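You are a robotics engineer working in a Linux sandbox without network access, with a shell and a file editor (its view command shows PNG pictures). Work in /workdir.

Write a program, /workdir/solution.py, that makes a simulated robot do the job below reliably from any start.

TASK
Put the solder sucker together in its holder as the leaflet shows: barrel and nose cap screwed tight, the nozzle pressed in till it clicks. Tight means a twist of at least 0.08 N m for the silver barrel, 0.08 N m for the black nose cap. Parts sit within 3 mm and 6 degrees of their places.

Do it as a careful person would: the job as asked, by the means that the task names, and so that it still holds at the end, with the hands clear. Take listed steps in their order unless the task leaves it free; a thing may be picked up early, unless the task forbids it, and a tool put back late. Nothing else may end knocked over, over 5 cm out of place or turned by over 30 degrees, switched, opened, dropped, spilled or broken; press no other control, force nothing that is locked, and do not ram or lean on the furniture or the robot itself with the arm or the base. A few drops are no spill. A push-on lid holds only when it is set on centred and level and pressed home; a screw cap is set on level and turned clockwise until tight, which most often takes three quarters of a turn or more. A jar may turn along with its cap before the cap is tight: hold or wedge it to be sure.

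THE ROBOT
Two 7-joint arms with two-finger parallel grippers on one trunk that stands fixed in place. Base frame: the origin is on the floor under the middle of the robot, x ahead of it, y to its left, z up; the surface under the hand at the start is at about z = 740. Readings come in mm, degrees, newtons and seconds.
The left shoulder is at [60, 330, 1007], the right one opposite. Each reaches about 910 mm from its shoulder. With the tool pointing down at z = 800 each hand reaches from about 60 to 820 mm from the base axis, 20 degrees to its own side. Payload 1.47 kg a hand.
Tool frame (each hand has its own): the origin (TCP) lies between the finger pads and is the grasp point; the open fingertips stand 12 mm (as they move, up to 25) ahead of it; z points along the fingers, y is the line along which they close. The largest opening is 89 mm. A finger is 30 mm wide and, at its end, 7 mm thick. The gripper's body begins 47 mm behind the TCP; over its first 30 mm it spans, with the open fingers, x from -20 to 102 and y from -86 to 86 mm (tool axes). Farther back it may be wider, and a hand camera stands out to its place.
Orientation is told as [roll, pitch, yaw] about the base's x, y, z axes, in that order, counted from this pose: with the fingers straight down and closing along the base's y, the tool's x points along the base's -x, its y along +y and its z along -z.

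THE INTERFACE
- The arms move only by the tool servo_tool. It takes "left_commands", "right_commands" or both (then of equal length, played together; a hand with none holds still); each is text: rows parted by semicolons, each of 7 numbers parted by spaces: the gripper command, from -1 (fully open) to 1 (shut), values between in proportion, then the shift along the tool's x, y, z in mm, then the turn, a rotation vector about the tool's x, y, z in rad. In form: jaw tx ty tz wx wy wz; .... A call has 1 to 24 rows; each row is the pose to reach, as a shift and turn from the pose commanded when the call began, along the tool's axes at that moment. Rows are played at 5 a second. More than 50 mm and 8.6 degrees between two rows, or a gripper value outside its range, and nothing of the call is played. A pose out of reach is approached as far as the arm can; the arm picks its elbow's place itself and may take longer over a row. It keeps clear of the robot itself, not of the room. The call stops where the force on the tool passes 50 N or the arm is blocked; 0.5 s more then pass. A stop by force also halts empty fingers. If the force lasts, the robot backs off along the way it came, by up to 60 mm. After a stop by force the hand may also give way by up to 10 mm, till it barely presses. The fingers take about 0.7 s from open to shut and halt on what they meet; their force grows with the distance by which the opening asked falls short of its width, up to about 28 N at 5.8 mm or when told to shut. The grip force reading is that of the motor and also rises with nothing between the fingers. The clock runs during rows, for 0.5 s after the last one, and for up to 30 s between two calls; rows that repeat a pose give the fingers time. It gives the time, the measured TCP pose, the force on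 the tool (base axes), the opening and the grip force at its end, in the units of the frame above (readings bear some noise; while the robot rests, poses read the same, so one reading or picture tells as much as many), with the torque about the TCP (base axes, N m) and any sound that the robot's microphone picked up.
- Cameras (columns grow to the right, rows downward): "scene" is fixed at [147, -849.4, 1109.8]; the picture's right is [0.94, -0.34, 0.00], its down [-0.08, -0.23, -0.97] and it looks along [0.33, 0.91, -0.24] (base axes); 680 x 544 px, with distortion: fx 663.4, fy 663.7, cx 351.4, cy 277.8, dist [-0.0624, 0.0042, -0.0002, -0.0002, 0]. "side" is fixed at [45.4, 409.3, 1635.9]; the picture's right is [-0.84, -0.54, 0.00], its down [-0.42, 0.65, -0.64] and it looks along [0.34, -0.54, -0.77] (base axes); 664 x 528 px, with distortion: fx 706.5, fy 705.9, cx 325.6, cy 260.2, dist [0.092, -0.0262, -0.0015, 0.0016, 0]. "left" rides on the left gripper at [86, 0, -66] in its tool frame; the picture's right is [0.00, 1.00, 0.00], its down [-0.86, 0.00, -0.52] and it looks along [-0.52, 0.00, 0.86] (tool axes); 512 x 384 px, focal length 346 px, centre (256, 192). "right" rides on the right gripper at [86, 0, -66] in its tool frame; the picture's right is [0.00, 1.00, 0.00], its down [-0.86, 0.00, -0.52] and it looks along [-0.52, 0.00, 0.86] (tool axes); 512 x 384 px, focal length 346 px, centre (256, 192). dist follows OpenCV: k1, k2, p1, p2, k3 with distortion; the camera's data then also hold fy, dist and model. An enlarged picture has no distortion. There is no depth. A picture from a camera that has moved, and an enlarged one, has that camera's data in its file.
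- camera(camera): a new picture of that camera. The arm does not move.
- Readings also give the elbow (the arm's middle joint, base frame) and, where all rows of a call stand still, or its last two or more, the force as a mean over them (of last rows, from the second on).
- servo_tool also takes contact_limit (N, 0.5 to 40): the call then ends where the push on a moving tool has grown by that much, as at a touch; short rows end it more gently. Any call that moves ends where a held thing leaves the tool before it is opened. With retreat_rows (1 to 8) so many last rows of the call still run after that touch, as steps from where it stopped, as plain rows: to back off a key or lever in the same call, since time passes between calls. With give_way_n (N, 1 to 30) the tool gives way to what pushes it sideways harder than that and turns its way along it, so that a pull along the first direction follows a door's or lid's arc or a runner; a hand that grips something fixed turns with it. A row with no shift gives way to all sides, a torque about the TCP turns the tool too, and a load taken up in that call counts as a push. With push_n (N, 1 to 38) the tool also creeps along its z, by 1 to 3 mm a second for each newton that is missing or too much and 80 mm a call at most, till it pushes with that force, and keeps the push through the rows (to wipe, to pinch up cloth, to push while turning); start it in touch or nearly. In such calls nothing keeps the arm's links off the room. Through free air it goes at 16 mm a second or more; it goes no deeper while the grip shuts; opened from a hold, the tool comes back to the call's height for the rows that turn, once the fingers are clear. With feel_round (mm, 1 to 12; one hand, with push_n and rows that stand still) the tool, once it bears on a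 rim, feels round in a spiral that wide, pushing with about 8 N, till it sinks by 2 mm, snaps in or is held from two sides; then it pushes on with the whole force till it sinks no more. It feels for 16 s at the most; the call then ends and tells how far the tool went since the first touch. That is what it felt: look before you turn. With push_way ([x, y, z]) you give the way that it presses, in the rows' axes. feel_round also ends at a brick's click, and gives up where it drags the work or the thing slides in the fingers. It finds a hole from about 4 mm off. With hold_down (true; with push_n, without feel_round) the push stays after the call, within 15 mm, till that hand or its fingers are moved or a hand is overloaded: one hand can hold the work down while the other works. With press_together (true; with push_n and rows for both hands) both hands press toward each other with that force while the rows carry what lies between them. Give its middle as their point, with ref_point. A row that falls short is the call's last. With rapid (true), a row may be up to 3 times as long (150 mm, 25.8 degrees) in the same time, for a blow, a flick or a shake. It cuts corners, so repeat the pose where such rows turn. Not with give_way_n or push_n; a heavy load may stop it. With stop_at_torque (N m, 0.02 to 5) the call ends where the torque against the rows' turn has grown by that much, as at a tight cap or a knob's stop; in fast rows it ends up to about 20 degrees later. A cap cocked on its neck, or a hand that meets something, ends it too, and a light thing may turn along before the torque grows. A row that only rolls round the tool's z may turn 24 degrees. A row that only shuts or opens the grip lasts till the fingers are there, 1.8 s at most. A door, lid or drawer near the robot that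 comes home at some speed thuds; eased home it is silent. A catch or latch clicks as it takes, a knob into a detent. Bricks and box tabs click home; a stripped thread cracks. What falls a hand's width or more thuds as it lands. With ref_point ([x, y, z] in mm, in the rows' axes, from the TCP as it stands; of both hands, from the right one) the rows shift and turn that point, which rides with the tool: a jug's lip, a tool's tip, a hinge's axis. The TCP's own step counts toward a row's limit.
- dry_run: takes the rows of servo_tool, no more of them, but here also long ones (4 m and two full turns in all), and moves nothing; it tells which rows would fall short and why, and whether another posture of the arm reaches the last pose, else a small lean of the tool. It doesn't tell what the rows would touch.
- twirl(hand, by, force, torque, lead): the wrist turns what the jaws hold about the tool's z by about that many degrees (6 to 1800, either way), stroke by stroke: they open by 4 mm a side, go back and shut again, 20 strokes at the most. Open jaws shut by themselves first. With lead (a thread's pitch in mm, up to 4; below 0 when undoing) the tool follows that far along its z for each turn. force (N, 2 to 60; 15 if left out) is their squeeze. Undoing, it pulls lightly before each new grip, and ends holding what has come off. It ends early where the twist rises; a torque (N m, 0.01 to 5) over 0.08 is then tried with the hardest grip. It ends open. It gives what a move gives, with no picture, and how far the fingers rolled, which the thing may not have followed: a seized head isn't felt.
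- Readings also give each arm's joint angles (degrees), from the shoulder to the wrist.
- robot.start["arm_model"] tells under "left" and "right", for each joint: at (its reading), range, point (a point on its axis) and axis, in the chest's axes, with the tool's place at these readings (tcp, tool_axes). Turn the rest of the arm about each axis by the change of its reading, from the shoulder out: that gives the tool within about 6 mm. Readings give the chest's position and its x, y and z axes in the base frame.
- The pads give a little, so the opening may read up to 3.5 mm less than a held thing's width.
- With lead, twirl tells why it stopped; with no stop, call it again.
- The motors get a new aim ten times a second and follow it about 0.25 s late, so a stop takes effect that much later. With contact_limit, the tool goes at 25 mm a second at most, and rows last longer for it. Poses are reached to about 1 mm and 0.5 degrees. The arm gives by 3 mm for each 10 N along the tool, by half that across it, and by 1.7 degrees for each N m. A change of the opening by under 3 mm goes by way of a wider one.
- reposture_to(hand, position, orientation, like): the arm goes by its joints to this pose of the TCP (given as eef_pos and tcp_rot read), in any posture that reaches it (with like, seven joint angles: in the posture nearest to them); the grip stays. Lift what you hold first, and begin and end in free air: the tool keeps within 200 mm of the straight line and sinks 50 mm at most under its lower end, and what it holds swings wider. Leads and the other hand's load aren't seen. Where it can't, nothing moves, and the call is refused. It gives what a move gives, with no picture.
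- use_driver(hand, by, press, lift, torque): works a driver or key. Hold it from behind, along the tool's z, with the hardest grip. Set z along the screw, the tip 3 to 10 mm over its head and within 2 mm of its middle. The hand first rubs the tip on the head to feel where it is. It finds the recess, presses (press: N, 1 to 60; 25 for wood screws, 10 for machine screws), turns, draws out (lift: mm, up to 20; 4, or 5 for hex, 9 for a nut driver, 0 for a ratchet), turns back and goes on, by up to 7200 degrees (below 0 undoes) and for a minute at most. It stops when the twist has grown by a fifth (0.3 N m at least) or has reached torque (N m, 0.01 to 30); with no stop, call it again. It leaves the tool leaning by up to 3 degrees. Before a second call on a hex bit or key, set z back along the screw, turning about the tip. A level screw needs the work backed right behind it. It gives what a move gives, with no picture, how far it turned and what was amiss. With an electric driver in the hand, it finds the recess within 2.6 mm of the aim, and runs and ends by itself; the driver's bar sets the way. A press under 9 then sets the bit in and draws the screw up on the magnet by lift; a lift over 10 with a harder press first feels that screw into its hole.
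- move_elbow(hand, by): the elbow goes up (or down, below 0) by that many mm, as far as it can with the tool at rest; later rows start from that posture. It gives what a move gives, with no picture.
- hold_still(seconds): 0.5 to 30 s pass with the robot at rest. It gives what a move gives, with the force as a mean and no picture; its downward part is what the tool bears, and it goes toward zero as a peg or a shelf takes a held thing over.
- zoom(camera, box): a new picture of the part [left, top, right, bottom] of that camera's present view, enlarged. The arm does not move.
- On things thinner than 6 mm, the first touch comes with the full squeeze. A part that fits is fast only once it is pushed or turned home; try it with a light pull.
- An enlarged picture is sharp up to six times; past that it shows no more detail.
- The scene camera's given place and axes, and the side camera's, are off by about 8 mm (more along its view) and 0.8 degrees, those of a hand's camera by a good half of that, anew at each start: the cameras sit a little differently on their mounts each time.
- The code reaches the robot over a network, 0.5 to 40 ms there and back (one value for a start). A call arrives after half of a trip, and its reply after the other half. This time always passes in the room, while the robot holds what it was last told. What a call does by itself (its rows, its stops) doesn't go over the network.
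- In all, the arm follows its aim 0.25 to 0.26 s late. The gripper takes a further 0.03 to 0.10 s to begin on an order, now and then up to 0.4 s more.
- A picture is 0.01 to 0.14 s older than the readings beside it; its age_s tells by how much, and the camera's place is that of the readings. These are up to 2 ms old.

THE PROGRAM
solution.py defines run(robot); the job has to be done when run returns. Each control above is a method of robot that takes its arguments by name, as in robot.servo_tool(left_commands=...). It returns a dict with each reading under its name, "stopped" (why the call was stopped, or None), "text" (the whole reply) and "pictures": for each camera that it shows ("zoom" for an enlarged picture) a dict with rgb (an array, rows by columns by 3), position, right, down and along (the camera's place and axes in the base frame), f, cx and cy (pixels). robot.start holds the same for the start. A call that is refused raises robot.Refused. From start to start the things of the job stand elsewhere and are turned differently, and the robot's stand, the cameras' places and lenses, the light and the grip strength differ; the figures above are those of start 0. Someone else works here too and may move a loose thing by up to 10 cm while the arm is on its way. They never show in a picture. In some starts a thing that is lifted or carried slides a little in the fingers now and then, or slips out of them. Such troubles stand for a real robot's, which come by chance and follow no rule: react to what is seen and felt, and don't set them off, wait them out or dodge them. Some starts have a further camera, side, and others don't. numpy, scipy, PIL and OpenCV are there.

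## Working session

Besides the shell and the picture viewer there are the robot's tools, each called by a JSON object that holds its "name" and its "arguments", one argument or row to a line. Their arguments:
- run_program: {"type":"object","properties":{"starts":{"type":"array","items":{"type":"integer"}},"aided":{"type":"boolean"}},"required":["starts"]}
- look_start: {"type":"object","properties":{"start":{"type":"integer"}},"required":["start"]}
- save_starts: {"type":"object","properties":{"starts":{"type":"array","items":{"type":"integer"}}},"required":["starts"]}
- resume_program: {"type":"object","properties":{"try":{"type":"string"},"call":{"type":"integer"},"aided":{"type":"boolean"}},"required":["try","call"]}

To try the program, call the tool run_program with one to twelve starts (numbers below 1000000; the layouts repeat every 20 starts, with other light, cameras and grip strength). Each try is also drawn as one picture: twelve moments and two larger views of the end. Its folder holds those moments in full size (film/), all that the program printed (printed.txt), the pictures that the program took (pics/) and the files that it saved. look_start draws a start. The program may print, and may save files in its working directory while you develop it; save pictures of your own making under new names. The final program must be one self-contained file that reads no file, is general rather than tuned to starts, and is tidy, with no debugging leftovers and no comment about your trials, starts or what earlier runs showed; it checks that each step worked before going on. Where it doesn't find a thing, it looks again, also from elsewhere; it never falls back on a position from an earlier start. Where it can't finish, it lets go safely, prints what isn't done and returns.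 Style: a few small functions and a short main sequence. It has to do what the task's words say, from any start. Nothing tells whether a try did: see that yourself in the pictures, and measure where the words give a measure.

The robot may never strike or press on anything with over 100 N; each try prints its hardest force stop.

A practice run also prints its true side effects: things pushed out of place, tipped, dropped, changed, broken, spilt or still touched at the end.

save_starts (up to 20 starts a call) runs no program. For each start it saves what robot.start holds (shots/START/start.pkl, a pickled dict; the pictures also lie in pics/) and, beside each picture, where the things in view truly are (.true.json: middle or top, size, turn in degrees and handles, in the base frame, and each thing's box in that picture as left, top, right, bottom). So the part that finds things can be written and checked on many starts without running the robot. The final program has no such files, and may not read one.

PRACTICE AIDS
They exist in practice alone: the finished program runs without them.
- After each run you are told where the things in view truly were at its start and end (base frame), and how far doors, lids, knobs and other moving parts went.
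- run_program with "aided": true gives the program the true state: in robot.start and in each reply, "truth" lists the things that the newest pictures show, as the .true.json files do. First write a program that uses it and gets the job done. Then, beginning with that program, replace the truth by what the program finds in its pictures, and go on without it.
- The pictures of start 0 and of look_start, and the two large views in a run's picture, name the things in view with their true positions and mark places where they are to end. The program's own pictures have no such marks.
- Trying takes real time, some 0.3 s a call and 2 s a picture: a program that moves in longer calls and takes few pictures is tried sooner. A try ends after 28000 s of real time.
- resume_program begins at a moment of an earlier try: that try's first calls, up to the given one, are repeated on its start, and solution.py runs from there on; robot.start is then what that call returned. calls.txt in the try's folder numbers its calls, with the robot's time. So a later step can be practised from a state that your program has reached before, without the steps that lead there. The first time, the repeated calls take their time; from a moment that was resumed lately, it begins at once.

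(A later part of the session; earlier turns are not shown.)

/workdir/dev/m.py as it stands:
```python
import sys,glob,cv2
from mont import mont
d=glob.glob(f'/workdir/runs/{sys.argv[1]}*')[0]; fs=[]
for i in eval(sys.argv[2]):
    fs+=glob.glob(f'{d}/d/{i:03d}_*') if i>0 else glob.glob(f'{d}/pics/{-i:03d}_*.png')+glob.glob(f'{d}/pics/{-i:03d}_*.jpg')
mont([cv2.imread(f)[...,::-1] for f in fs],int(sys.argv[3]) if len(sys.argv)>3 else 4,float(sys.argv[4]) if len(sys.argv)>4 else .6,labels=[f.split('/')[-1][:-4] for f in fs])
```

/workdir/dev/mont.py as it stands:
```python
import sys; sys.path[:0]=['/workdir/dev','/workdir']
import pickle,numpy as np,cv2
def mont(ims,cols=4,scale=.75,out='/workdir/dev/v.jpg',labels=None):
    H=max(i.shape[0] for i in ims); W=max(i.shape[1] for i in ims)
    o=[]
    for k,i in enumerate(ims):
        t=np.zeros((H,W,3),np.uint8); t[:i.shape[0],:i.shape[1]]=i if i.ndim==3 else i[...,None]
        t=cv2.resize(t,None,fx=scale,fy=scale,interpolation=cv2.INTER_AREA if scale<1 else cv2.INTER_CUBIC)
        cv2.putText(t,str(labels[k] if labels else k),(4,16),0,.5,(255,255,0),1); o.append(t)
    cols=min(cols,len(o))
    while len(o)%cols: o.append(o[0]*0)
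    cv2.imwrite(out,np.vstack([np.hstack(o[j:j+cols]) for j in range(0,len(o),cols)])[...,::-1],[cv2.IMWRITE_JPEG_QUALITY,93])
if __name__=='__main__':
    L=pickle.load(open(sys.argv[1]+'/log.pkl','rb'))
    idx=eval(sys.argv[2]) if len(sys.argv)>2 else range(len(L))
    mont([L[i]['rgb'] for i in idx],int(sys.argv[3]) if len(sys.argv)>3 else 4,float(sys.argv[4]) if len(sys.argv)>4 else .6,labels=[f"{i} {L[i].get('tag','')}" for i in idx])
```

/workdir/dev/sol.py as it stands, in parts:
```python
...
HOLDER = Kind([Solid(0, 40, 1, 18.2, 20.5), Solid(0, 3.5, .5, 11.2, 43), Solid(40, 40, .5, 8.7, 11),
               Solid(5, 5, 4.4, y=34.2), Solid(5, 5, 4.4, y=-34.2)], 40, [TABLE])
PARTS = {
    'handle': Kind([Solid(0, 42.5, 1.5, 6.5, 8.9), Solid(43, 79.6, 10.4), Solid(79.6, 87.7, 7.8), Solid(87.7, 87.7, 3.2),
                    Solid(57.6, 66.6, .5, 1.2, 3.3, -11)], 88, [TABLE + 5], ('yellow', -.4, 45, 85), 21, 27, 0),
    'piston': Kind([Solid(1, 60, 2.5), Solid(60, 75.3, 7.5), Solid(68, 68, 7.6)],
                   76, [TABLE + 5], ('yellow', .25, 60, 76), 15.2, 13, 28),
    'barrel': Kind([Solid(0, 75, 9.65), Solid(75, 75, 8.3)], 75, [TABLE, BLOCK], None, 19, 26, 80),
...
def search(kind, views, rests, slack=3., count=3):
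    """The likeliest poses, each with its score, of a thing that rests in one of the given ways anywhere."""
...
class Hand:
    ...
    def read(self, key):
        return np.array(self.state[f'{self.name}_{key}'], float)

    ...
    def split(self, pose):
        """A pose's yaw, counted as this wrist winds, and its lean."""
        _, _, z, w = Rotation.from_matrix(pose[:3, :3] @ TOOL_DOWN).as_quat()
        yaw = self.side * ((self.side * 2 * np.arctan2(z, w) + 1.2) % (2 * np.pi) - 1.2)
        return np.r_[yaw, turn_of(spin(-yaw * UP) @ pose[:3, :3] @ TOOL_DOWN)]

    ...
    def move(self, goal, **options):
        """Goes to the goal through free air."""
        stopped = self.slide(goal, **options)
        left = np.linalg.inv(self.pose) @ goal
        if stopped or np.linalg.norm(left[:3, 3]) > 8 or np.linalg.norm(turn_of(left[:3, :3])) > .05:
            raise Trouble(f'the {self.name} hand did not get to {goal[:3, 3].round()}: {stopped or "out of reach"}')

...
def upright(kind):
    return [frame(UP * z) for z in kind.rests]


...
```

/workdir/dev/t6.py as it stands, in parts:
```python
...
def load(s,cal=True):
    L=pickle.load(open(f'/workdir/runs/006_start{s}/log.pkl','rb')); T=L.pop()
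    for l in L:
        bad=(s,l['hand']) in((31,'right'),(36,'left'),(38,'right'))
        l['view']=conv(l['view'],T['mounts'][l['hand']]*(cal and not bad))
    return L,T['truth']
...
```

```bash
cd /workdir/runs; cat > ../dev/f.py <<'E'
import sys,glob,re
# compact fit summary: name score moved-top
for d in sorted(glob.glob(f'/workdir/runs/{sys.argv[1]}*'),key=lambda d:int(d.split('start')[1])):
    t=open(d+'/o.txt').read(); out=[]; last=None
    for m in re.finditer(r'fit (\w+) (\S+) foot \[(.*?)\] axis \[(.*?)\] yaw (\S+) \| moved \[(.*?)\] top \[(.*?)\]|heard: (\w+)|rolled: (\d+)|>> (.*)',t):
        if m[1]:
            top=[float(v) for v in m[7].split()]
            out.append((f'\n  {m[1]}:' if m[1] not in(last,'stack') else ' s' if m[1]=='stack' else '')+f" {m[2][1:]}({(top[0]**2+top[1]**2)**.5:.0f},{top[2]:.0f})")
            if m[1]!='stack': last=m[1]
        else: out.append(' '+(m[8] or m[9] or '>>'+m[10][:150]))
    print(d.split('/')[-1],''.join(out).replace('\n ',' |' if len(sys.argv)<3 else '\n '))
E
python ../dev/f.py 015; grep -h "" 015_start2/printed.txt; ls 015_start2
```

```text
015_start0  | holder: .37(1,-0) | handle: .42(0,0) .37(1,1) .39(1,0) | piston: .44(2,-1) .48(1,0) s .41(1,0) .43(1,-1) | barrel: .43(1,-1) .43(1,0) s .38(1,-0) 1081 .42(0,-0) | spring: .42(1,-0) .38(1,0) s .45(1,1) s .26(1,3) | filter: .50(0,0) .37(1,-0) s .46(1,-1) s .36(1,-1) | cap: .41(1,0) .40(1,-1) s .46(0,0) 1075 .40(0,0) | nozzle: .06(6,-0) .48(1,-0) .25(0,0) s .49(1,0) snap
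015_start1  | holder: .40(1,-0) | handle: .43(0,-0) .39(1,1) .38(1,0) | piston: .40(1,-0) .45(1,-0) s .42(1,0) .41(1,-0) | barrel: .48(1,-1) .50(1,1) s .41(1,1) 1112 .48(1,-1) | spring: .43(1,1) .34(1,-1) s .47(1,-1) s .24(1,5) | filter: .47(1,-0) .33(0,-0) s .47(0,0) s .36(1,0) | cap: .47(1,0) .37(1,-1) s .48(0,0) 1091 .45(1,0) | nozzle: .16(5,-0) .48(3,0) .27(0,-1) s .50(0,0) snap .42(0,0)
015_start2  | holder: .38(1,-0)
015_start3  | holder: .38(1,-1) | handle: .36(0,-0) .36(1,1) .39(1,1) | piston: .36(1,0) .46(1,-1) s .41(0,1) .44(1,-0) | barrel: .39(0,-1) .47(0,1) s .41(0,0) 1088 .45(1,0) | spring: .43(1,0) .37(1,0) s .46(0,1) s .28(1,3) | filter: .48(0,-0) .33(0,-0) s .49(0,-0) s .37(1,-0) | cap: .49(1,-0) .32(1,0) s .48(0,0) 1092 .42(1,-0) | nozzle: .43(0,-0) .26(0,0) s .50(1,-0) snap .43(0,0)
015_start6  | holder: .39(1,-0) | handle: .41(0,-0) .38(0,2) .35(1,1)
015_start10  | holder: .39(1,1)
015_start11  | holder: .40(1,-1) | handle: .42(0,0) .34(0,2) .37(1,1) | piston: .45(1,-1) .44(0,1) s .37(0,1) .42(0,0) | barrel: .44(0,-0) .45(0,1) s .36(0,0) 1085 .46(1,-0) | spring: .37(1,0) .34(1,1) s .44(0,-0) s .26(1,4) | filter: .40(1,-0) .32(1,0) s .44(0,0) s .38(1,-1) | cap: .47(0,0) .34(1,-0) s .45(0,-0) 1091 .41(1,0) | nozzle: .51(3,0) .25(1,0) s .48(0,0) snap
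015_start12  | holder: .40(2,0) | handle: .40(0,-0) .40(1,1) .39(1,-0) | piston: .41(1,0) .44(1,1) s .41(1,0) .38(1,1) | barrel: .47(1,-1) .48(0,0) s .40(0,0) 1091 .49(1,-1) | spring: .34(1,0) .36(0,1) s .45(1,0)
015_start13  | holder: .41(1,0) | handle: .43(0,-0) .34(1,2) .39(0,0) | piston: .43(1,-1) .42(0,1) s .40(0,0) .41(1,-0) | barrel: .48(0,-0) .47(0,-0) s .41(0,0) 1099 .50(1,-0) | spring: .36(1,0) .29(1,0) s .46(0,-0) s .21(2,4) | filter: .44(1,-1) .34(1,1) s .47(1,-0) s .36(2,0) | cap: .46(1,-0) .39(0,-0) s .47(1,-0) 1091 .41(1,0) | nozzle: .44(1,-0) .21(0,1) s .50(0,0) snap
015_start14  | holder: .38(1,0) | handle: .43(0,-0) .33(1,2) .38(0,0) | piston: .40(1,-0) .46(0,0) s .41(1,0) .43(1,-0) | barrel: .53(1,-0) .44(0,0) s .35(1,-0) 1091 .45(1,1) | spring: .39(0,0) .38(1,1) s .44(1,0) s .23(1,4) | filter: .48(2,-0) .38(0,0) s .47(0,-0) s .37(1,-0) | cap: .46(1,-0) .44(1,-0) s .47(0,-0) 1091 .42(0,0) | nozzle: .47(4,-0) .25(1,1) s .48(0,0) snap
c.txt
calls.txt
d
film
film.png
o.txt
pics
printed.txt
solution.py
```

```bash
cd /workdir/dev; grep -o "fit \(spring\|filter\).*" ../runs/015_start1/o.txt | cut -c1-200; python - <<'E'
import resource,time,t6
from sol import *
L,T=t6.load(20); V=[l['view'] for l in L[:4]]; del L
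print(resource.getrusage(0).ru_maxrss/1e3)
for n,k in [('holder',HOLDER)]+list(PARTS.items()):
    t=time.time(); search(k,V,upright(k)); print(n,resource.getrusage(0).ru_maxrss/1e3,round(time.time()-t,1),sum(len(v.fields) for v in V))
E
```

```text
fit spring 0.43 foot [361.68 -84.59 740.61] axis [0. 0.] yaw 0.0 | moved [-0.32 -0.59  0.61] top [-0.32 -0.59  0.61] pics [26, 27]
fit spring 0.34 foot [434.92 -49.32 915.92] axis [-0.22  1.29] yaw 14.9 | moved [-0.08  0.16 -0.79] top [ 0.22  0.79 -0.79] pics [28, 29]
fit filter 0.47 foot [388.31 169.2  765.64] axis [0. 0.] yaw 0.0 | moved [-0.69  1.2  -0.36] top [-0.69  1.2  -0.36] pics [34, 35]
fit filter 0.33 foot [434.21 -49.34 917.1 ] axis [ 0.05 -1.83] yaw 74.4 | moved [ 0.6   0.03 -0.34] top [ 0.32 -0.05 -0.35] pics [36, 37]
122.296
holder 314.984 5.8 10
handle 314.984 1.1 14
piston 314.984 0.7 14
barrel 314.984 3.5 14
spring 444.22 5.0 27
filter 444.232 2.1 27
cap 444.252 3.2 31
nozzle 444.264 2.0 31
```

```bash
cd /workdir/dev; python m.py 015_start1/ "[28,29,30,31,32,33,36,37,40,41,52,53]" 4 .7 2>&1 | tail -1;  python m.py 015_start3 "[28,29,30,31,32,33,36,37,40,41,52,53]" 4 .7; dmesg 2>/dev/null | tail -5; cat /sys/fs/cgroup/memory.events 2>/dev/null; cat /sys/fs/cgroup/memory.max 2>/dev/null
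```

```text
ValueError: max() iterable argument is empty
```

View /workdir/dev/v.jpg

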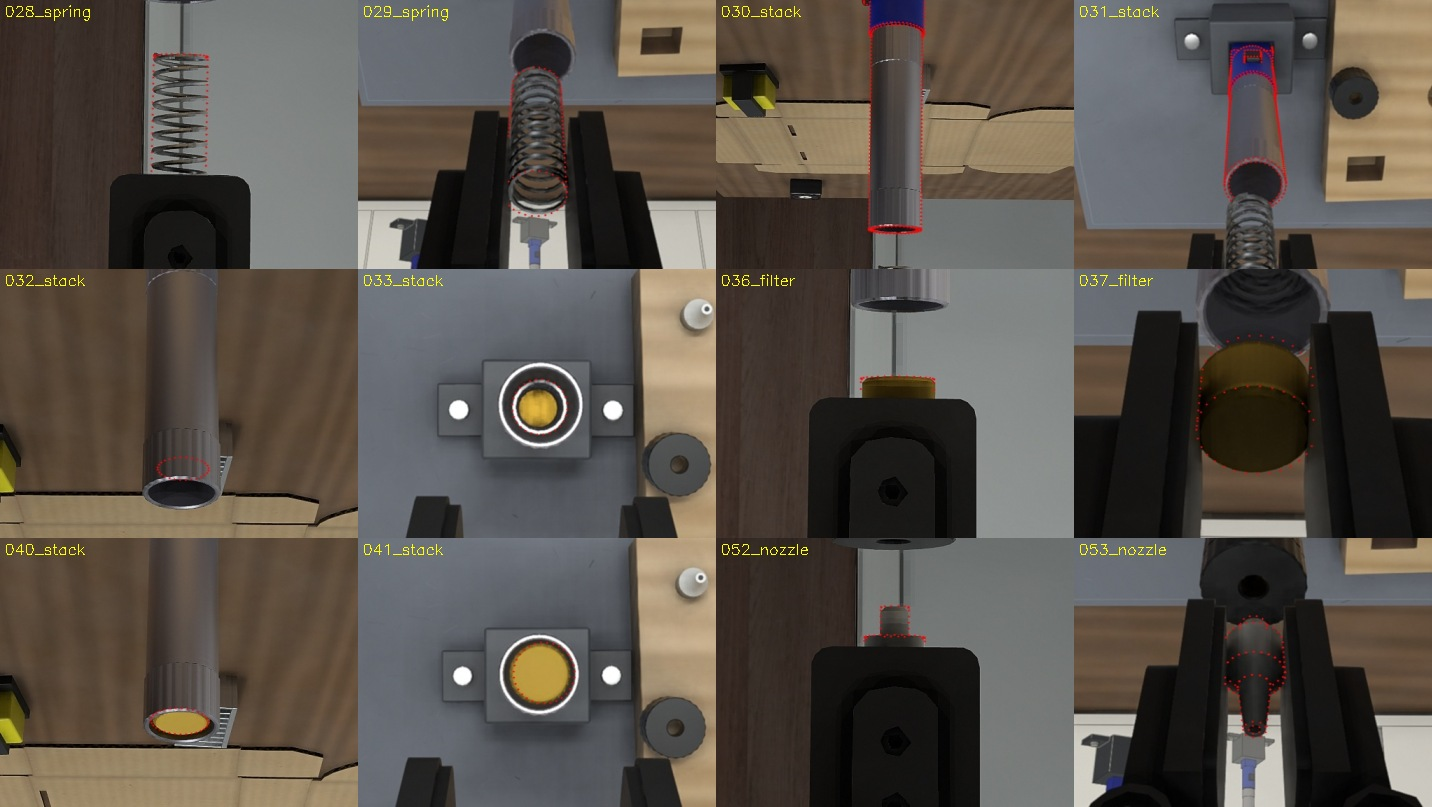

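```bash
cd /workdir; grep -n twirl runs/015_start1/calls.txt; grep twirl runs/015_start1/c.txt | cut -c1-330; cat > solution.py <<'E'
import numpy as np
def run(robot):
    s=robot.start; h='right' if s['right_eef_pos'][2]<1000 and abs(s['right_tcp_rot'][0])<5 and abs(s['right_tcp_rot'][1])<5 else 'left'
    def go(a,n=4):
        o=robot.servo_tool(**{h+'_commands':'; '.join([f'1 0 0 0 0 0 {np.radians(a):.5f}']*n)})
        print(a,o[h+'_tcp_rot'][2],o[h+'_wrist_torque'],o[h+'_contact_force'],o[h+'_finger_gap'],[l for l in o['text'].split('\n') if 'heard' in l or 'stopped' in l or 'torque' in l and 'mean' in l])
        return o
    go(0,6); go(0)
    for i in range(14): go(-1.5)
    for i in range(40):
        o=go(1.5)
        if 'crack' in o['text']: break
E
```

```text
236:236 456.6 s twirl
387:387 799.6 s twirl
#236 t456.6 twirl left n1 {'by': 1260, 'force': 20, 'torque': 0.15, 'lead': 1} -> [435.2, -49.4, 904.4] [-0.2, -0.7, 14.5] F[-0.8, -0.5, 0.6] T[0.0, 0.02, 0.03] gap 29.0 0.0 fingers rolled: 1112.0 strokes: 8 stopped: the twist at the wrist rose to the torque asked for [5.2, 20.6, 44.8, 108.0, -17.6, 57.8, -107.9]
#387 t799.6 twirl right n1 {'by': 1260, 'force': 20, 'torque': 0.15, 'lead': 1} -> [434.1, -48.7, 927.4] [-0.2, 0.0, -145.4] F[0.3, -0.2, 0.0] T[0.01, -0.02, 0.01] gap 37.7 0.1 fingers rolled: 1091.0 strokes: 8 stopped: the twist at the wrist rose to the torque asked for [-65.1, -12.4, 98.6, 120.8, 14.7, 58.2, -8.8]
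```

{"name": "resume_program", "arguments": {
  "try": "015_start1",
  "call": 387
}}

```text
start 1: the program ran to its end; ended at 875 s after 56 calls; force stops 0; side effects: pu nose is still touched; picture: runs/016_start1/film.png
truly, at the start (base frame, mm): blue sucker handle middle [485.0, 59.0, 789.0], turned -99.0 degrees; brass piston middle [500.0, 148.0, 783.0], turned -99.0 degrees; steel spring middle [362.0, -85.0, 760.0], turned 89.0 degrees; yellow filter middle [388.0, 169.0, 771.0], turned -99.0 degrees; silver barrel middle [552.0, 148.0, 777.0], turned -176.0 degrees; black nose cap middle [381.0, 121.0, 774.0], turned -99.0 degrees; white nozzle middle [373.0, 74.0, 774.0], turned -99.0 degrees; sucker parts block middle [438.0, 112.0, 753.0], turned -99.0 degrees; leaflet middle [706.0, -19.0, 873.0], turned -99.0 degrees; silver heat sink middle [445.0, -340.0, 750.0], turned -95.0 degrees; yellow taped transformer middle [325.0, -340.0, 754.0], turned -84.0 degrees; brown flat box left back ear middle [492.0, -426.0, 741.0], turned to 0.0 degrees (shut 90.0, open 0.0); brown flat box left side middle [401.0, -426.0, 741.0], turned to 0.0 degrees (shut 90.0, open 0.0); brown flat box left front ear middle [307.0, -426.0, 741.0], turned to -0.0 degrees (shut 90.0, open 0.0); brown flat box left lid wing middle [582.0, -436.0, 741.0], turned to 0.0 degrees (shut 90.0, open 0.0)
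truly, at the end (base frame, mm): blue sucker handle middle [433.0, -50.0, 792.0], turned -94.0 degrees; brass piston middle [434.0, -49.0, 814.0], turned -102.0 degrees; steel spring middle [433.0, -49.0, 872.0], turned 104.0 degrees; yellow filter middle [433.0, -48.0, 897.0], turned -24.0 degrees; silver barrel middle [435.0, -49.0, 866.0], turned -180.0 degrees; black nose cap middle [434.0, -49.0, 903.0], turned -104.0 degrees; white nozzle middle [373.0, 74.0, 774.0], turned -99.0 degrees; sucker parts block middle [438.0, 112.0, 753.0], turned -99.0 degrees; leaflet middle [706.0, -19.0, 873.0], turned -99.0 degrees; silver heat sink middle [445.0, -340.0, 750.0], turned -95.0 degrees; yellow taped transformer middle [325.0, -340.0, 754.0], turned -84.0 degrees; brown flat box left side middle [401.0, -426.0, 741.0], turned to 0.0 degrees (shut 90.0, open 0.0); brown flat box left back ear middle [492.0, -426.0, 741.0], turned to 0.0 degrees (shut 90.0, open 0.0); brown flat box left front ear middle [307.0, -426.0, 741.0], turned to -0.0 degrees (shut 90.0, open 0.0)
truly, parts that move: brown flat box left back ear turns from 90 (shut) to 0 (open) degrees: 0 at the start, 0 to 0 on the way, 0 at the end; brown flat box left side turns from 90 (shut) to 0 (open) degrees: 0 at the start, 0 to 0 on the way, 0 at the end; brown flat box left front ear turns from 90 (shut) to 0 (open) degrees: -0 at the start, -0 to -0 on the way, -0 at the end; brown flat box left lid wing turns from 90 (shut) to 0 (open) degrees: 0 at the start, 0 to 0 on the way, 0 at the end; brown flat box back wall turns from 90 (shut) to 0 (open) degrees: -0 at the start, -0 to -0 on the way, -0 at the end; brown flat box front wall turns from 90 (shut) to 0 (open) degrees: -0 at the start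, -0 to -0 on the way, -0 at the end
-0.1] [1.1, 0.8, 0.9] 24.3 []
-1.5 -128.4 [-0.03, 0.01, -0.16] [1.2, -0.3, -0.3] 24.3 []
-1.5 -126.5 [-0.02, 0.01, -0.12] [1.8, 0.3, -0.2] 24.3 []
-1.5 -125.3 [0.01, 0.01, -0.16] [1.0, -0.5, -0.4] 24.3 []
-1.5 -123.7 [0.0, 0.01, -0.1] [0.6, -0.7, -0.1] 24.3 []
1.5 -125.1 [0.06, 0.01, 0.0] [0.3, 0.6, -0.6] 24.3 []
1.5 -126.3 [0.03, -0.02, 0.01] [0.5, 0.4, 0.0] 24.3 []
1.5 -127.8 [-0.01, 0.03, 0.01] [0.8, -0.7, 0.7] 24.3 []
1.5 -129.3 [0.04, -0.02, 0.0] [0.0, -0.3, -0.2] 24.3 []
1.5 -130.7 [-0.02, -0.01, 0.1] [-0.5, -0.3, -0.8] 24.3 []
1.5 -132.2 [0.0, -0.01, 0.14] [-0.6, 0.0, -0.3] 24.3 []
1.5 -133.8 [0.02, 0.02, 0.12] [-0.4, 0.5, -0.7] 24.3 []
1.5 -135.1 [0.0, -0.03, 0.14] [-0.4, -0.1, -0.7] 24.3 []
1.5 -136.8 [0.03, -0.03, 0.13] [-0.2, -0.5, 0.1] 24.3 []
1.5 -138.2 [0.01, 0.0, 0.14] [-0.1, -0.3, -0.7] 24.3 []
1.5 -139.6 [0.02, -0.02, 0.15] [-0.3, -0.2, -0.4] 24.3 []
1.5 -141.1 [0.04, 0.0, 0.17] [0.4, -0.3, 0.3] 24.3 []
1.5 -142.6 [0.0, 0.01, 0.16] [-0.1, -0.4, -0.1] 24.3 []
1.5 -144.0 [-0.01, -0.01, 0.15] [0.3, -0.4, 0.0] 24.3 []
1.5 -145.8 [0.0, 0.01, 0.17] [0.0, -1.0, 0.0] 24.3 []
1.5 -146.9 [-0.01, 0.01, 0.17] [0.1, -0.2, 0.0] 24.3 []
1.5 -148.6 [-0.03, -0.03, 0.24] [-0.4, -0.1, 0.2] 23.9 []
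1.5 -150.0 [0.03, -0.03, 0.26] [0.1, 0.7, -0.5] 24.3 []
1.5 -151.6 [0.01, -0.01, 0.33] [0.2, 0.6, 0.2] 24.3 []
1.5 -152.9 [-0.04, -0.09, 0.28] [0.5, -0.9, 0.7] 24.3 []
1.5 -154.3 [0.04, 0.0, 0.27] [-0.2, -0.6, 1.9] 25.0 []
1.5 -156.1 [-0.01, -0.02, 0.26] [-0.1, -1.4, 2.3] 25.0 []
1.5 -157.7 [-0.04, 0.03, 0.26] [0.3, 0.7, 3.3] 25.0 []
1.5 -159.2 [0.01, 0.03, 0.23] [0.7, -1.0, 2.6] 25.0 []
1.5 -160.5 [0.0, -0.01, 0.24] [0.6, 0.1, 0.7] 25.0 []
1.5 -162.1 [-0.02, 0.0, 0.17] [0.7, -0.3, 3.1] 25.0 []
1.5 -163.8 [-0.02, -0.04, 0.14] [0.5, -0.6, 1.0] 25.0 []
1.5 -165.0 [-0.04, -0.04, 0.14] [1.2, -0.7, -0.2] 25.0 []
1.5 -166.7 [0.0, 0.0, 0.16] [0.8, -0.9, 2.4] 25.0 []
1.5 -168.0 [-0.02, -0.01, 0.09] [0.7, -0.8, 1.9] 25.0 []
1.5 -169.9 [-0.02, 0.02, 0.11] [0.0, -1.1, 0.4] 25.0 []
1.5 -171.4 [-0.01, -0.01, 0.11] [0.3, -0.8, 0.1] 25.0 []
1.5 -172.8 [-0.02, -0.01, 0.01] [0.3, 0.0, 1.5] 24.4 []
1.5 -174.3 [-0.05, 0.01, 0.05] [-0.3, -0.1, 3.5] 24.4 []
1.5 -175.8 [-0.05, -0.03, 0.09] [0.9, -0.4, 3.3] 24.4 []
1.5 -177.1 [-0.01, 0.0, 0.17] [1.0, -0.7, 2.7] 24.2 []
1.5 -178.8 [0.03, -0.04, 0.18] [0.4, 0.0, 0.5] 24.2 []
1.5 -179.9 [-0.04, 0.0, 0.25] [0.4, -1.5, -0.3] 24.5 []
1.5 178.6 [0.02, 0.01, 0.28] [0.1, -0.3, -0.5] 24.5 []
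1.5 177.3 [0.01, -0.01, 0.28] [-0.1, -0.5, 0.2] 24.5 []
```

{"name": "resume_program", "arguments": {
  "try": "015_start1",
  "call": 236
}}

```text
start 1: the program ran to its end; ended at 533 s after 56 calls; force stops 0; side effects: pu barrel is still touched; picture: runs/017_start1/film.png
truly, at the start (base frame, mm): blue sucker handle middle [485.0, 59.0, 789.0], turned -99.0 degrees; brass piston middle [500.0, 148.0, 783.0], turned -99.0 degrees; steel spring middle [362.0, -85.0, 760.0], turned 89.0 degrees; yellow filter middle [388.0, 169.0, 771.0], turned -99.0 degrees; silver barrel middle [552.0, 148.0, 777.0], turned -176.0 degrees; black nose cap middle [381.0, 121.0, 774.0], turned -99.0 degrees; white nozzle middle [373.0, 74.0, 774.0], turned -99.0 degrees; sucker parts block middle [438.0, 112.0, 753.0], turned -99.0 degrees; leaflet middle [706.0, -19.0, 873.0], turned -99.0 degrees; silver heat sink middle [445.0, -340.0, 750.0], turned -95.0 degrees; yellow taped transformer middle [325.0, -340.0, 754.0], turned -84.0 degrees; brown flat box left back ear middle [492.0, -426.0, 741.0], turned to 0.0 degrees (shut 90.0, open 0.0); brown flat box left side middle [401.0, -426.0, 741.0], turned to 0.0 degrees (shut 90.0, open 0.0); brown flat box left front ear middle [307.0, -426.0, 741.0], turned to -0.0 degrees (shut 90.0, open 0.0); brown flat box left lid wing middle [582.0, -436.0, 741.0], turned to 0.0 degrees (shut 90.0, open 0.0)
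truly, at the end (base frame, mm): blue sucker handle middle [434.0, -50.0, 792.0], turned -93.0 degrees; brass piston middle [435.0, -49.0, 814.0], turned -102.0 degrees; steel spring middle [362.0, -85.0, 760.0], turned 89.0 degrees; yellow filter middle [388.0, 169.0, 771.0], turned -99.0 degrees; silver barrel middle [435.0, -49.0, 866.0], turned -179.0 degrees; black nose cap middle [381.0, 121.0, 774.0], turned -99.0 degrees; white nozzle middle [373.0, 74.0, 774.0], turned -99.0 degrees; sucker parts block middle [438.0, 112.0, 753.0], turned -99.0 degrees; leaflet middle [706.0, -19.0, 873.0], turned -99.0 degrees; silver heat sink middle [445.0, -340.0, 750.0], turned -95.0 degrees; yellow taped transformer middle [325.0, -340.0, 754.0], turned -84.0 degrees; brown flat box left side middle [401.0, -426.0, 741.0], turned to 0.0 degrees (shut 90.0, open 0.0); brown flat box left back ear middle [492.0, -426.0, 741.0], turned to 0.0 degrees (shut 90.0, open 0.0); brown flat box middle [401.0, -540.0, 741.0], turned -90.0 degrees; brown flat box back wall middle [493.0, -540.0, 741.0], turned to -0.0 degrees (shut 90.0, open 0.0); brown flat box left front ear middle [307.0, -426.0, 741.0], turned to -0.0 degrees (shut 90.0, open 0.0)
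truly, parts that move: brown flat box left back ear turns from 90 (shut) to 0 (open) degrees: 0 at the start, 0 to 0 on the way, 0 at the end; brown flat box left side turns from 90 (shut) to 0 (open) degrees: 0 at the start, 0 to 0 on the way, 0 at the end; brown flat box left front ear turns from 90 (shut) to 0 (open) degrees: -0 at the start, -0 to -0 on the way, -0 at the end; brown flat box left lid wing turns from 90 (shut) to 0 (open) degrees: 0 at the start, 0 to 0 on the way, 0 at the end; brown flat box back wall turns from 90 (shut) to 0 (open) degrees: -0 at the start, -0 to -0 on the way, -0 at the end; brown flat box front wall turns from 90 (shut) to 0 (open) degrees: -0 at the start, -0 to -0 on the way, -0 at the end
5 28.1 [0.02, -0.02, -0.13] [0.0, 0.7, 0.7] 18.1 []
-1.5 29.9 [0.02, 0.0, -0.15] [0.2, -0.5, 0.4] 18.1 []
-1.5 31.1 [0.02, 0.06, -0.14] [1.2, 0.8, -0.8] 18.1 []
-1.5 32.8 [0.16, 0.02, -0.15] [-0.1, 0.5, -0.1] 18.1 []
-1.5 34.2 [0.13, 0.0, -0.13] [-0.7, 0.8, -0.7] 18.1 []
-1.5 35.9 [0.01, 0.02, -0.11] [-0.1, 0.8, -0.1] 18.1 []
1.5 34.5 [0.0, 0.0, 0.02] [-0.2, 0.1, 2.8] 18.1 []
1.5 33.0 [-0.04, 0.02, 0.02] [0.2, -0.4, 0.4] 18.1 []
1.5 31.5 [-0.02, 0.06, 0.02] [0.1, -1.0, 0.9] 18.1 []
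1.5 30.1 [-0.02, 0.01, 0.01] [-0.4, -0.3, -0.1] 18.1 []
1.5 28.8 [0.0, 0.02, 0.07] [-0.2, 0.0, 3.3] 18.1 []
1.5 27.3 [0.01, -0.02, 0.11] [-0.2, 1.0, -0.3] 18.1 []
1.5 25.8 [0.01, 0.02, 0.12] [0.4, -0.3, -0.2] 18.1 []
1.5 24.3 [-0.01, -0.02, 0.11] [0.3, -0.3, 0.3] 18.1 []
1.5 22.8 [-0.02, 0.0, 0.12] [0.1, -0.9, -0.3] 18.1 []
1.5 21.3 [0.02, -0.03, 0.16] [0.7, 0.1, -0.5] 18.1 []
1.5 19.6 [0.01, -0.02, 0.15] [0.2, 0.0, -0.3] 18.1 []
1.5 18.1 [0.01, -0.02, 0.2] [0.3, -1.3, -0.7] 18.1 []
1.5 16.9 [-0.01, 0.01, 0.16] [0.0, 0.1, -0.2] 18.1 []
1.5 15.1 [-0.01, -0.01, 0.15] [0.1, 0.4, 0.2] 18.1 []
1.5 13.8 [0.0, -0.02, 0.21] [1.1, 0.5, 1.1] 18.7 []
1.5 12.3 [-0.01, -0.01, 0.24] [-0.9, -0.4, -0.7] 18.7 []
1.5 10.8 [0.05, 0.04, 0.2] [0.1, 0.5, 0.3] 18.7 []
1.5 9.3 [0.0, 0.0, 0.15] [-0.1, 0.2, -0.4] 18.7 []
1.5 7.6 [-0.01, 0.0, 0.14] [0.0, -0.3, 0.4] 19.5 []
1.5 6.3 [0.04, 0.02, 0.18] [-0.2, -0.4, -0.5] 19.5 []
1.5 4.6 [-0.02, -0.03, 0.12] [-0.1, -0.4, 0.5] 19.5 []
1.5 3.2 [-0.08, 0.03, 0.11] [0.5, -1.6, 0.3] 19.5 []
1.5 1.6 [-0.05, -0.03, 0.12] [1.1, -0.6, -0.1] 19.5 []
1.5 0.3 [-0.05, -0.01, 0.07] [-0.5, -0.6, 0.9] 19.5 []
1.5 -1.3 [-0.06, -0.03, 0.09] [0.9, -1.6, 0.3] 19.5 []
1.5 -2.9 [-0.02, 0.0, 0.07] [0.2, -0.5, 0.6] 19.5 []
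1.5 -4.3 [-0.03, -0.01, 0.06] [-0.5, -0.3, 0.0] 19.5 []
1.5 -5.8 [-0.15, 0.0, 0.0] [0.5, -0.6, 0.4] 18.8 []
1.5 -7.5 [-0.01, -0.01, 0.03] [-1.3, 0.1, 0.7] 18.8 []
1.5 -9.0 [0.01, -0.02, 0.0] [0.2, -0.1, -0.4] 18.8 []
1.5 -10.3 [-0.01, 0.0, 0.12] [0.0, -0.7, -0.1] 18.8 []
1.5 -11.8 [-0.02, -0.03, 0.1] [0.1, -0.1, -0.2] 18.8 []
1.5 -13.4 [-0.13, -0.04, 0.1] [0.1, -0.7, -0.6] 18.4 []
1.5 -14.6 [-0.02, 0.05, 0.14] [-0.2, -0.6, 0.8] 18.4 []
1.5 -16.2 [0.01, -0.02, 0.19] [-0.5, -0.5, 2.7] 18.8 []
1.5 -17.8 [-0.04, 0.0, 0.23] [0.2, -0.8, 0.6] 18.8 []
1.5 -18.9 [-0.02, -0.04, 0.22] [-0.3, -0.5, 0.0] 18.8 []
1.5 -20.7 [-0.09, 0.0, 0.14] [0.4, -0.2, -0.2] 18.8 []
1.5 -22.0 [-0.13, 0.08, 0.14] [-1.0, -1.5, 0.3] 19.3 []
1.5 -23.8 [-0.03, 0.02, 0.12] [-0.9, -0.4, 0.0] 19.3 []
```

```bash
cd /workdir; head -n 14 runs/016_start1/printed.txt | cut -c1-60; echo; head -n 14 runs/017_start1/printed.txt | cut -c1-60
```

```text
0 -144.7 [-0.02, 0.04, 0.01] [-0.2, -0.6, 0.1] 24.3 []
0 -144.7 [-0.01, 0.02, 0.02] [0.9, 0.5, -0.1] 24.3 []
-1.5 -143.2 [0.01, 0.0, 0.01] [0.2, 0.8, -0.3] 24.3 []
-1.5 -141.7 [-0.01, -0.01, 0.0] [0.3, -1.0, -0.1] 24.3 []
-1.5 -139.9 [-0.05, 0.01, -0.05] [0.2, -0.2, 0.2] 24.3 []
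-1.5 -138.9 [0.03, 0.0, -0.17] [0.8, 0.1, -0.2] 24.3 []
-1.5 -137.3 [0.01, 0.05, -0.16] [-0.4, 0.4, 0.1] 24.3 []
-1.5 -136.0 [-0.1, -0.01, -0.16] [1.1, -1.3, 0.2] 24.3 []
-1.5 -134.2 [-0.11, -0.03, -0.13] [-0.3, -0.9, -1.3] 24.3 []
-1.5 -132.8 [-0.01, 0.01, -0.14] [-0.6, -0.8, 0.8] 24.3 []
-1.5 -131.4 [0.01, -0.03, -0.14] [0.1, -0.9, 0.2] 24.3 []
-1.5 -129.6 [0.01, -0.06, -0.1] [1.1, 0.8, 0.9] 24.3 []
-1.5 -128.4 [-0.03, 0.01, -0.16] [1.2, -0.3, -0.3] 24.3 []
-1.5 -126.5 [-0.02, 0.01, -0.12] [1.8, 0.3, -0.2] 24.3 []

0 15.0 [0.0, 0.01, 0.02] [-1.0, 1.4, 0.8] 18.8 []
0 15.0 [0.01, -0.02, -0.02] [0.1, 0.0, 0.1] 18.8 []
-1.5 16.5 [0.02, 0.0, 0.0] [-0.3, -0.1, 0.3] 18.8 []
-1.5 17.8 [0.03, -0.03, 0.0] [-0.1, 0.6, 0.3] 18.8 []
-1.5 19.2 [-0.01, 0.02, -0.06] [-0.2, -1.1, 0.5] 18.8 []
-1.5 20.7 [-0.01, 0.01, -0.14] [0.8, -0.3, 0.2] 18.8 []
-1.5 22.2 [0.01, 0.03, -0.13] [0.0, 0.1, 0.2] 18.8 []
-1.5 23.7 [0.06, 0.0, -0.18] [0.1, 0.7, -0.2] 18.8 []
-1.5 25.2 [0.13, 0.02, -0.16] [-0.8, 0.9, -0.4] 18.1 []
-1.5 26.6 [0.04, 0.04, -0.16] [-0.6, 0.5, 0.1] 18.1 []
-1.5 28.1 [0.02, -0.02, -0.13] [0.0, 0.7, 0.7] 18.1 []
-1.5 29.9 [0.02, 0.0, -0.15] [0.2, -0.5, 0.4] 18.1 []
-1.5 31.1 [0.02, 0.06, -0.14] [1.2, 0.8, -0.8] 18.1 []
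-1.5 32.8 [0.16, 0.02, -0.15] [-0.1, 0.5, -0.1] 18.1 []
```

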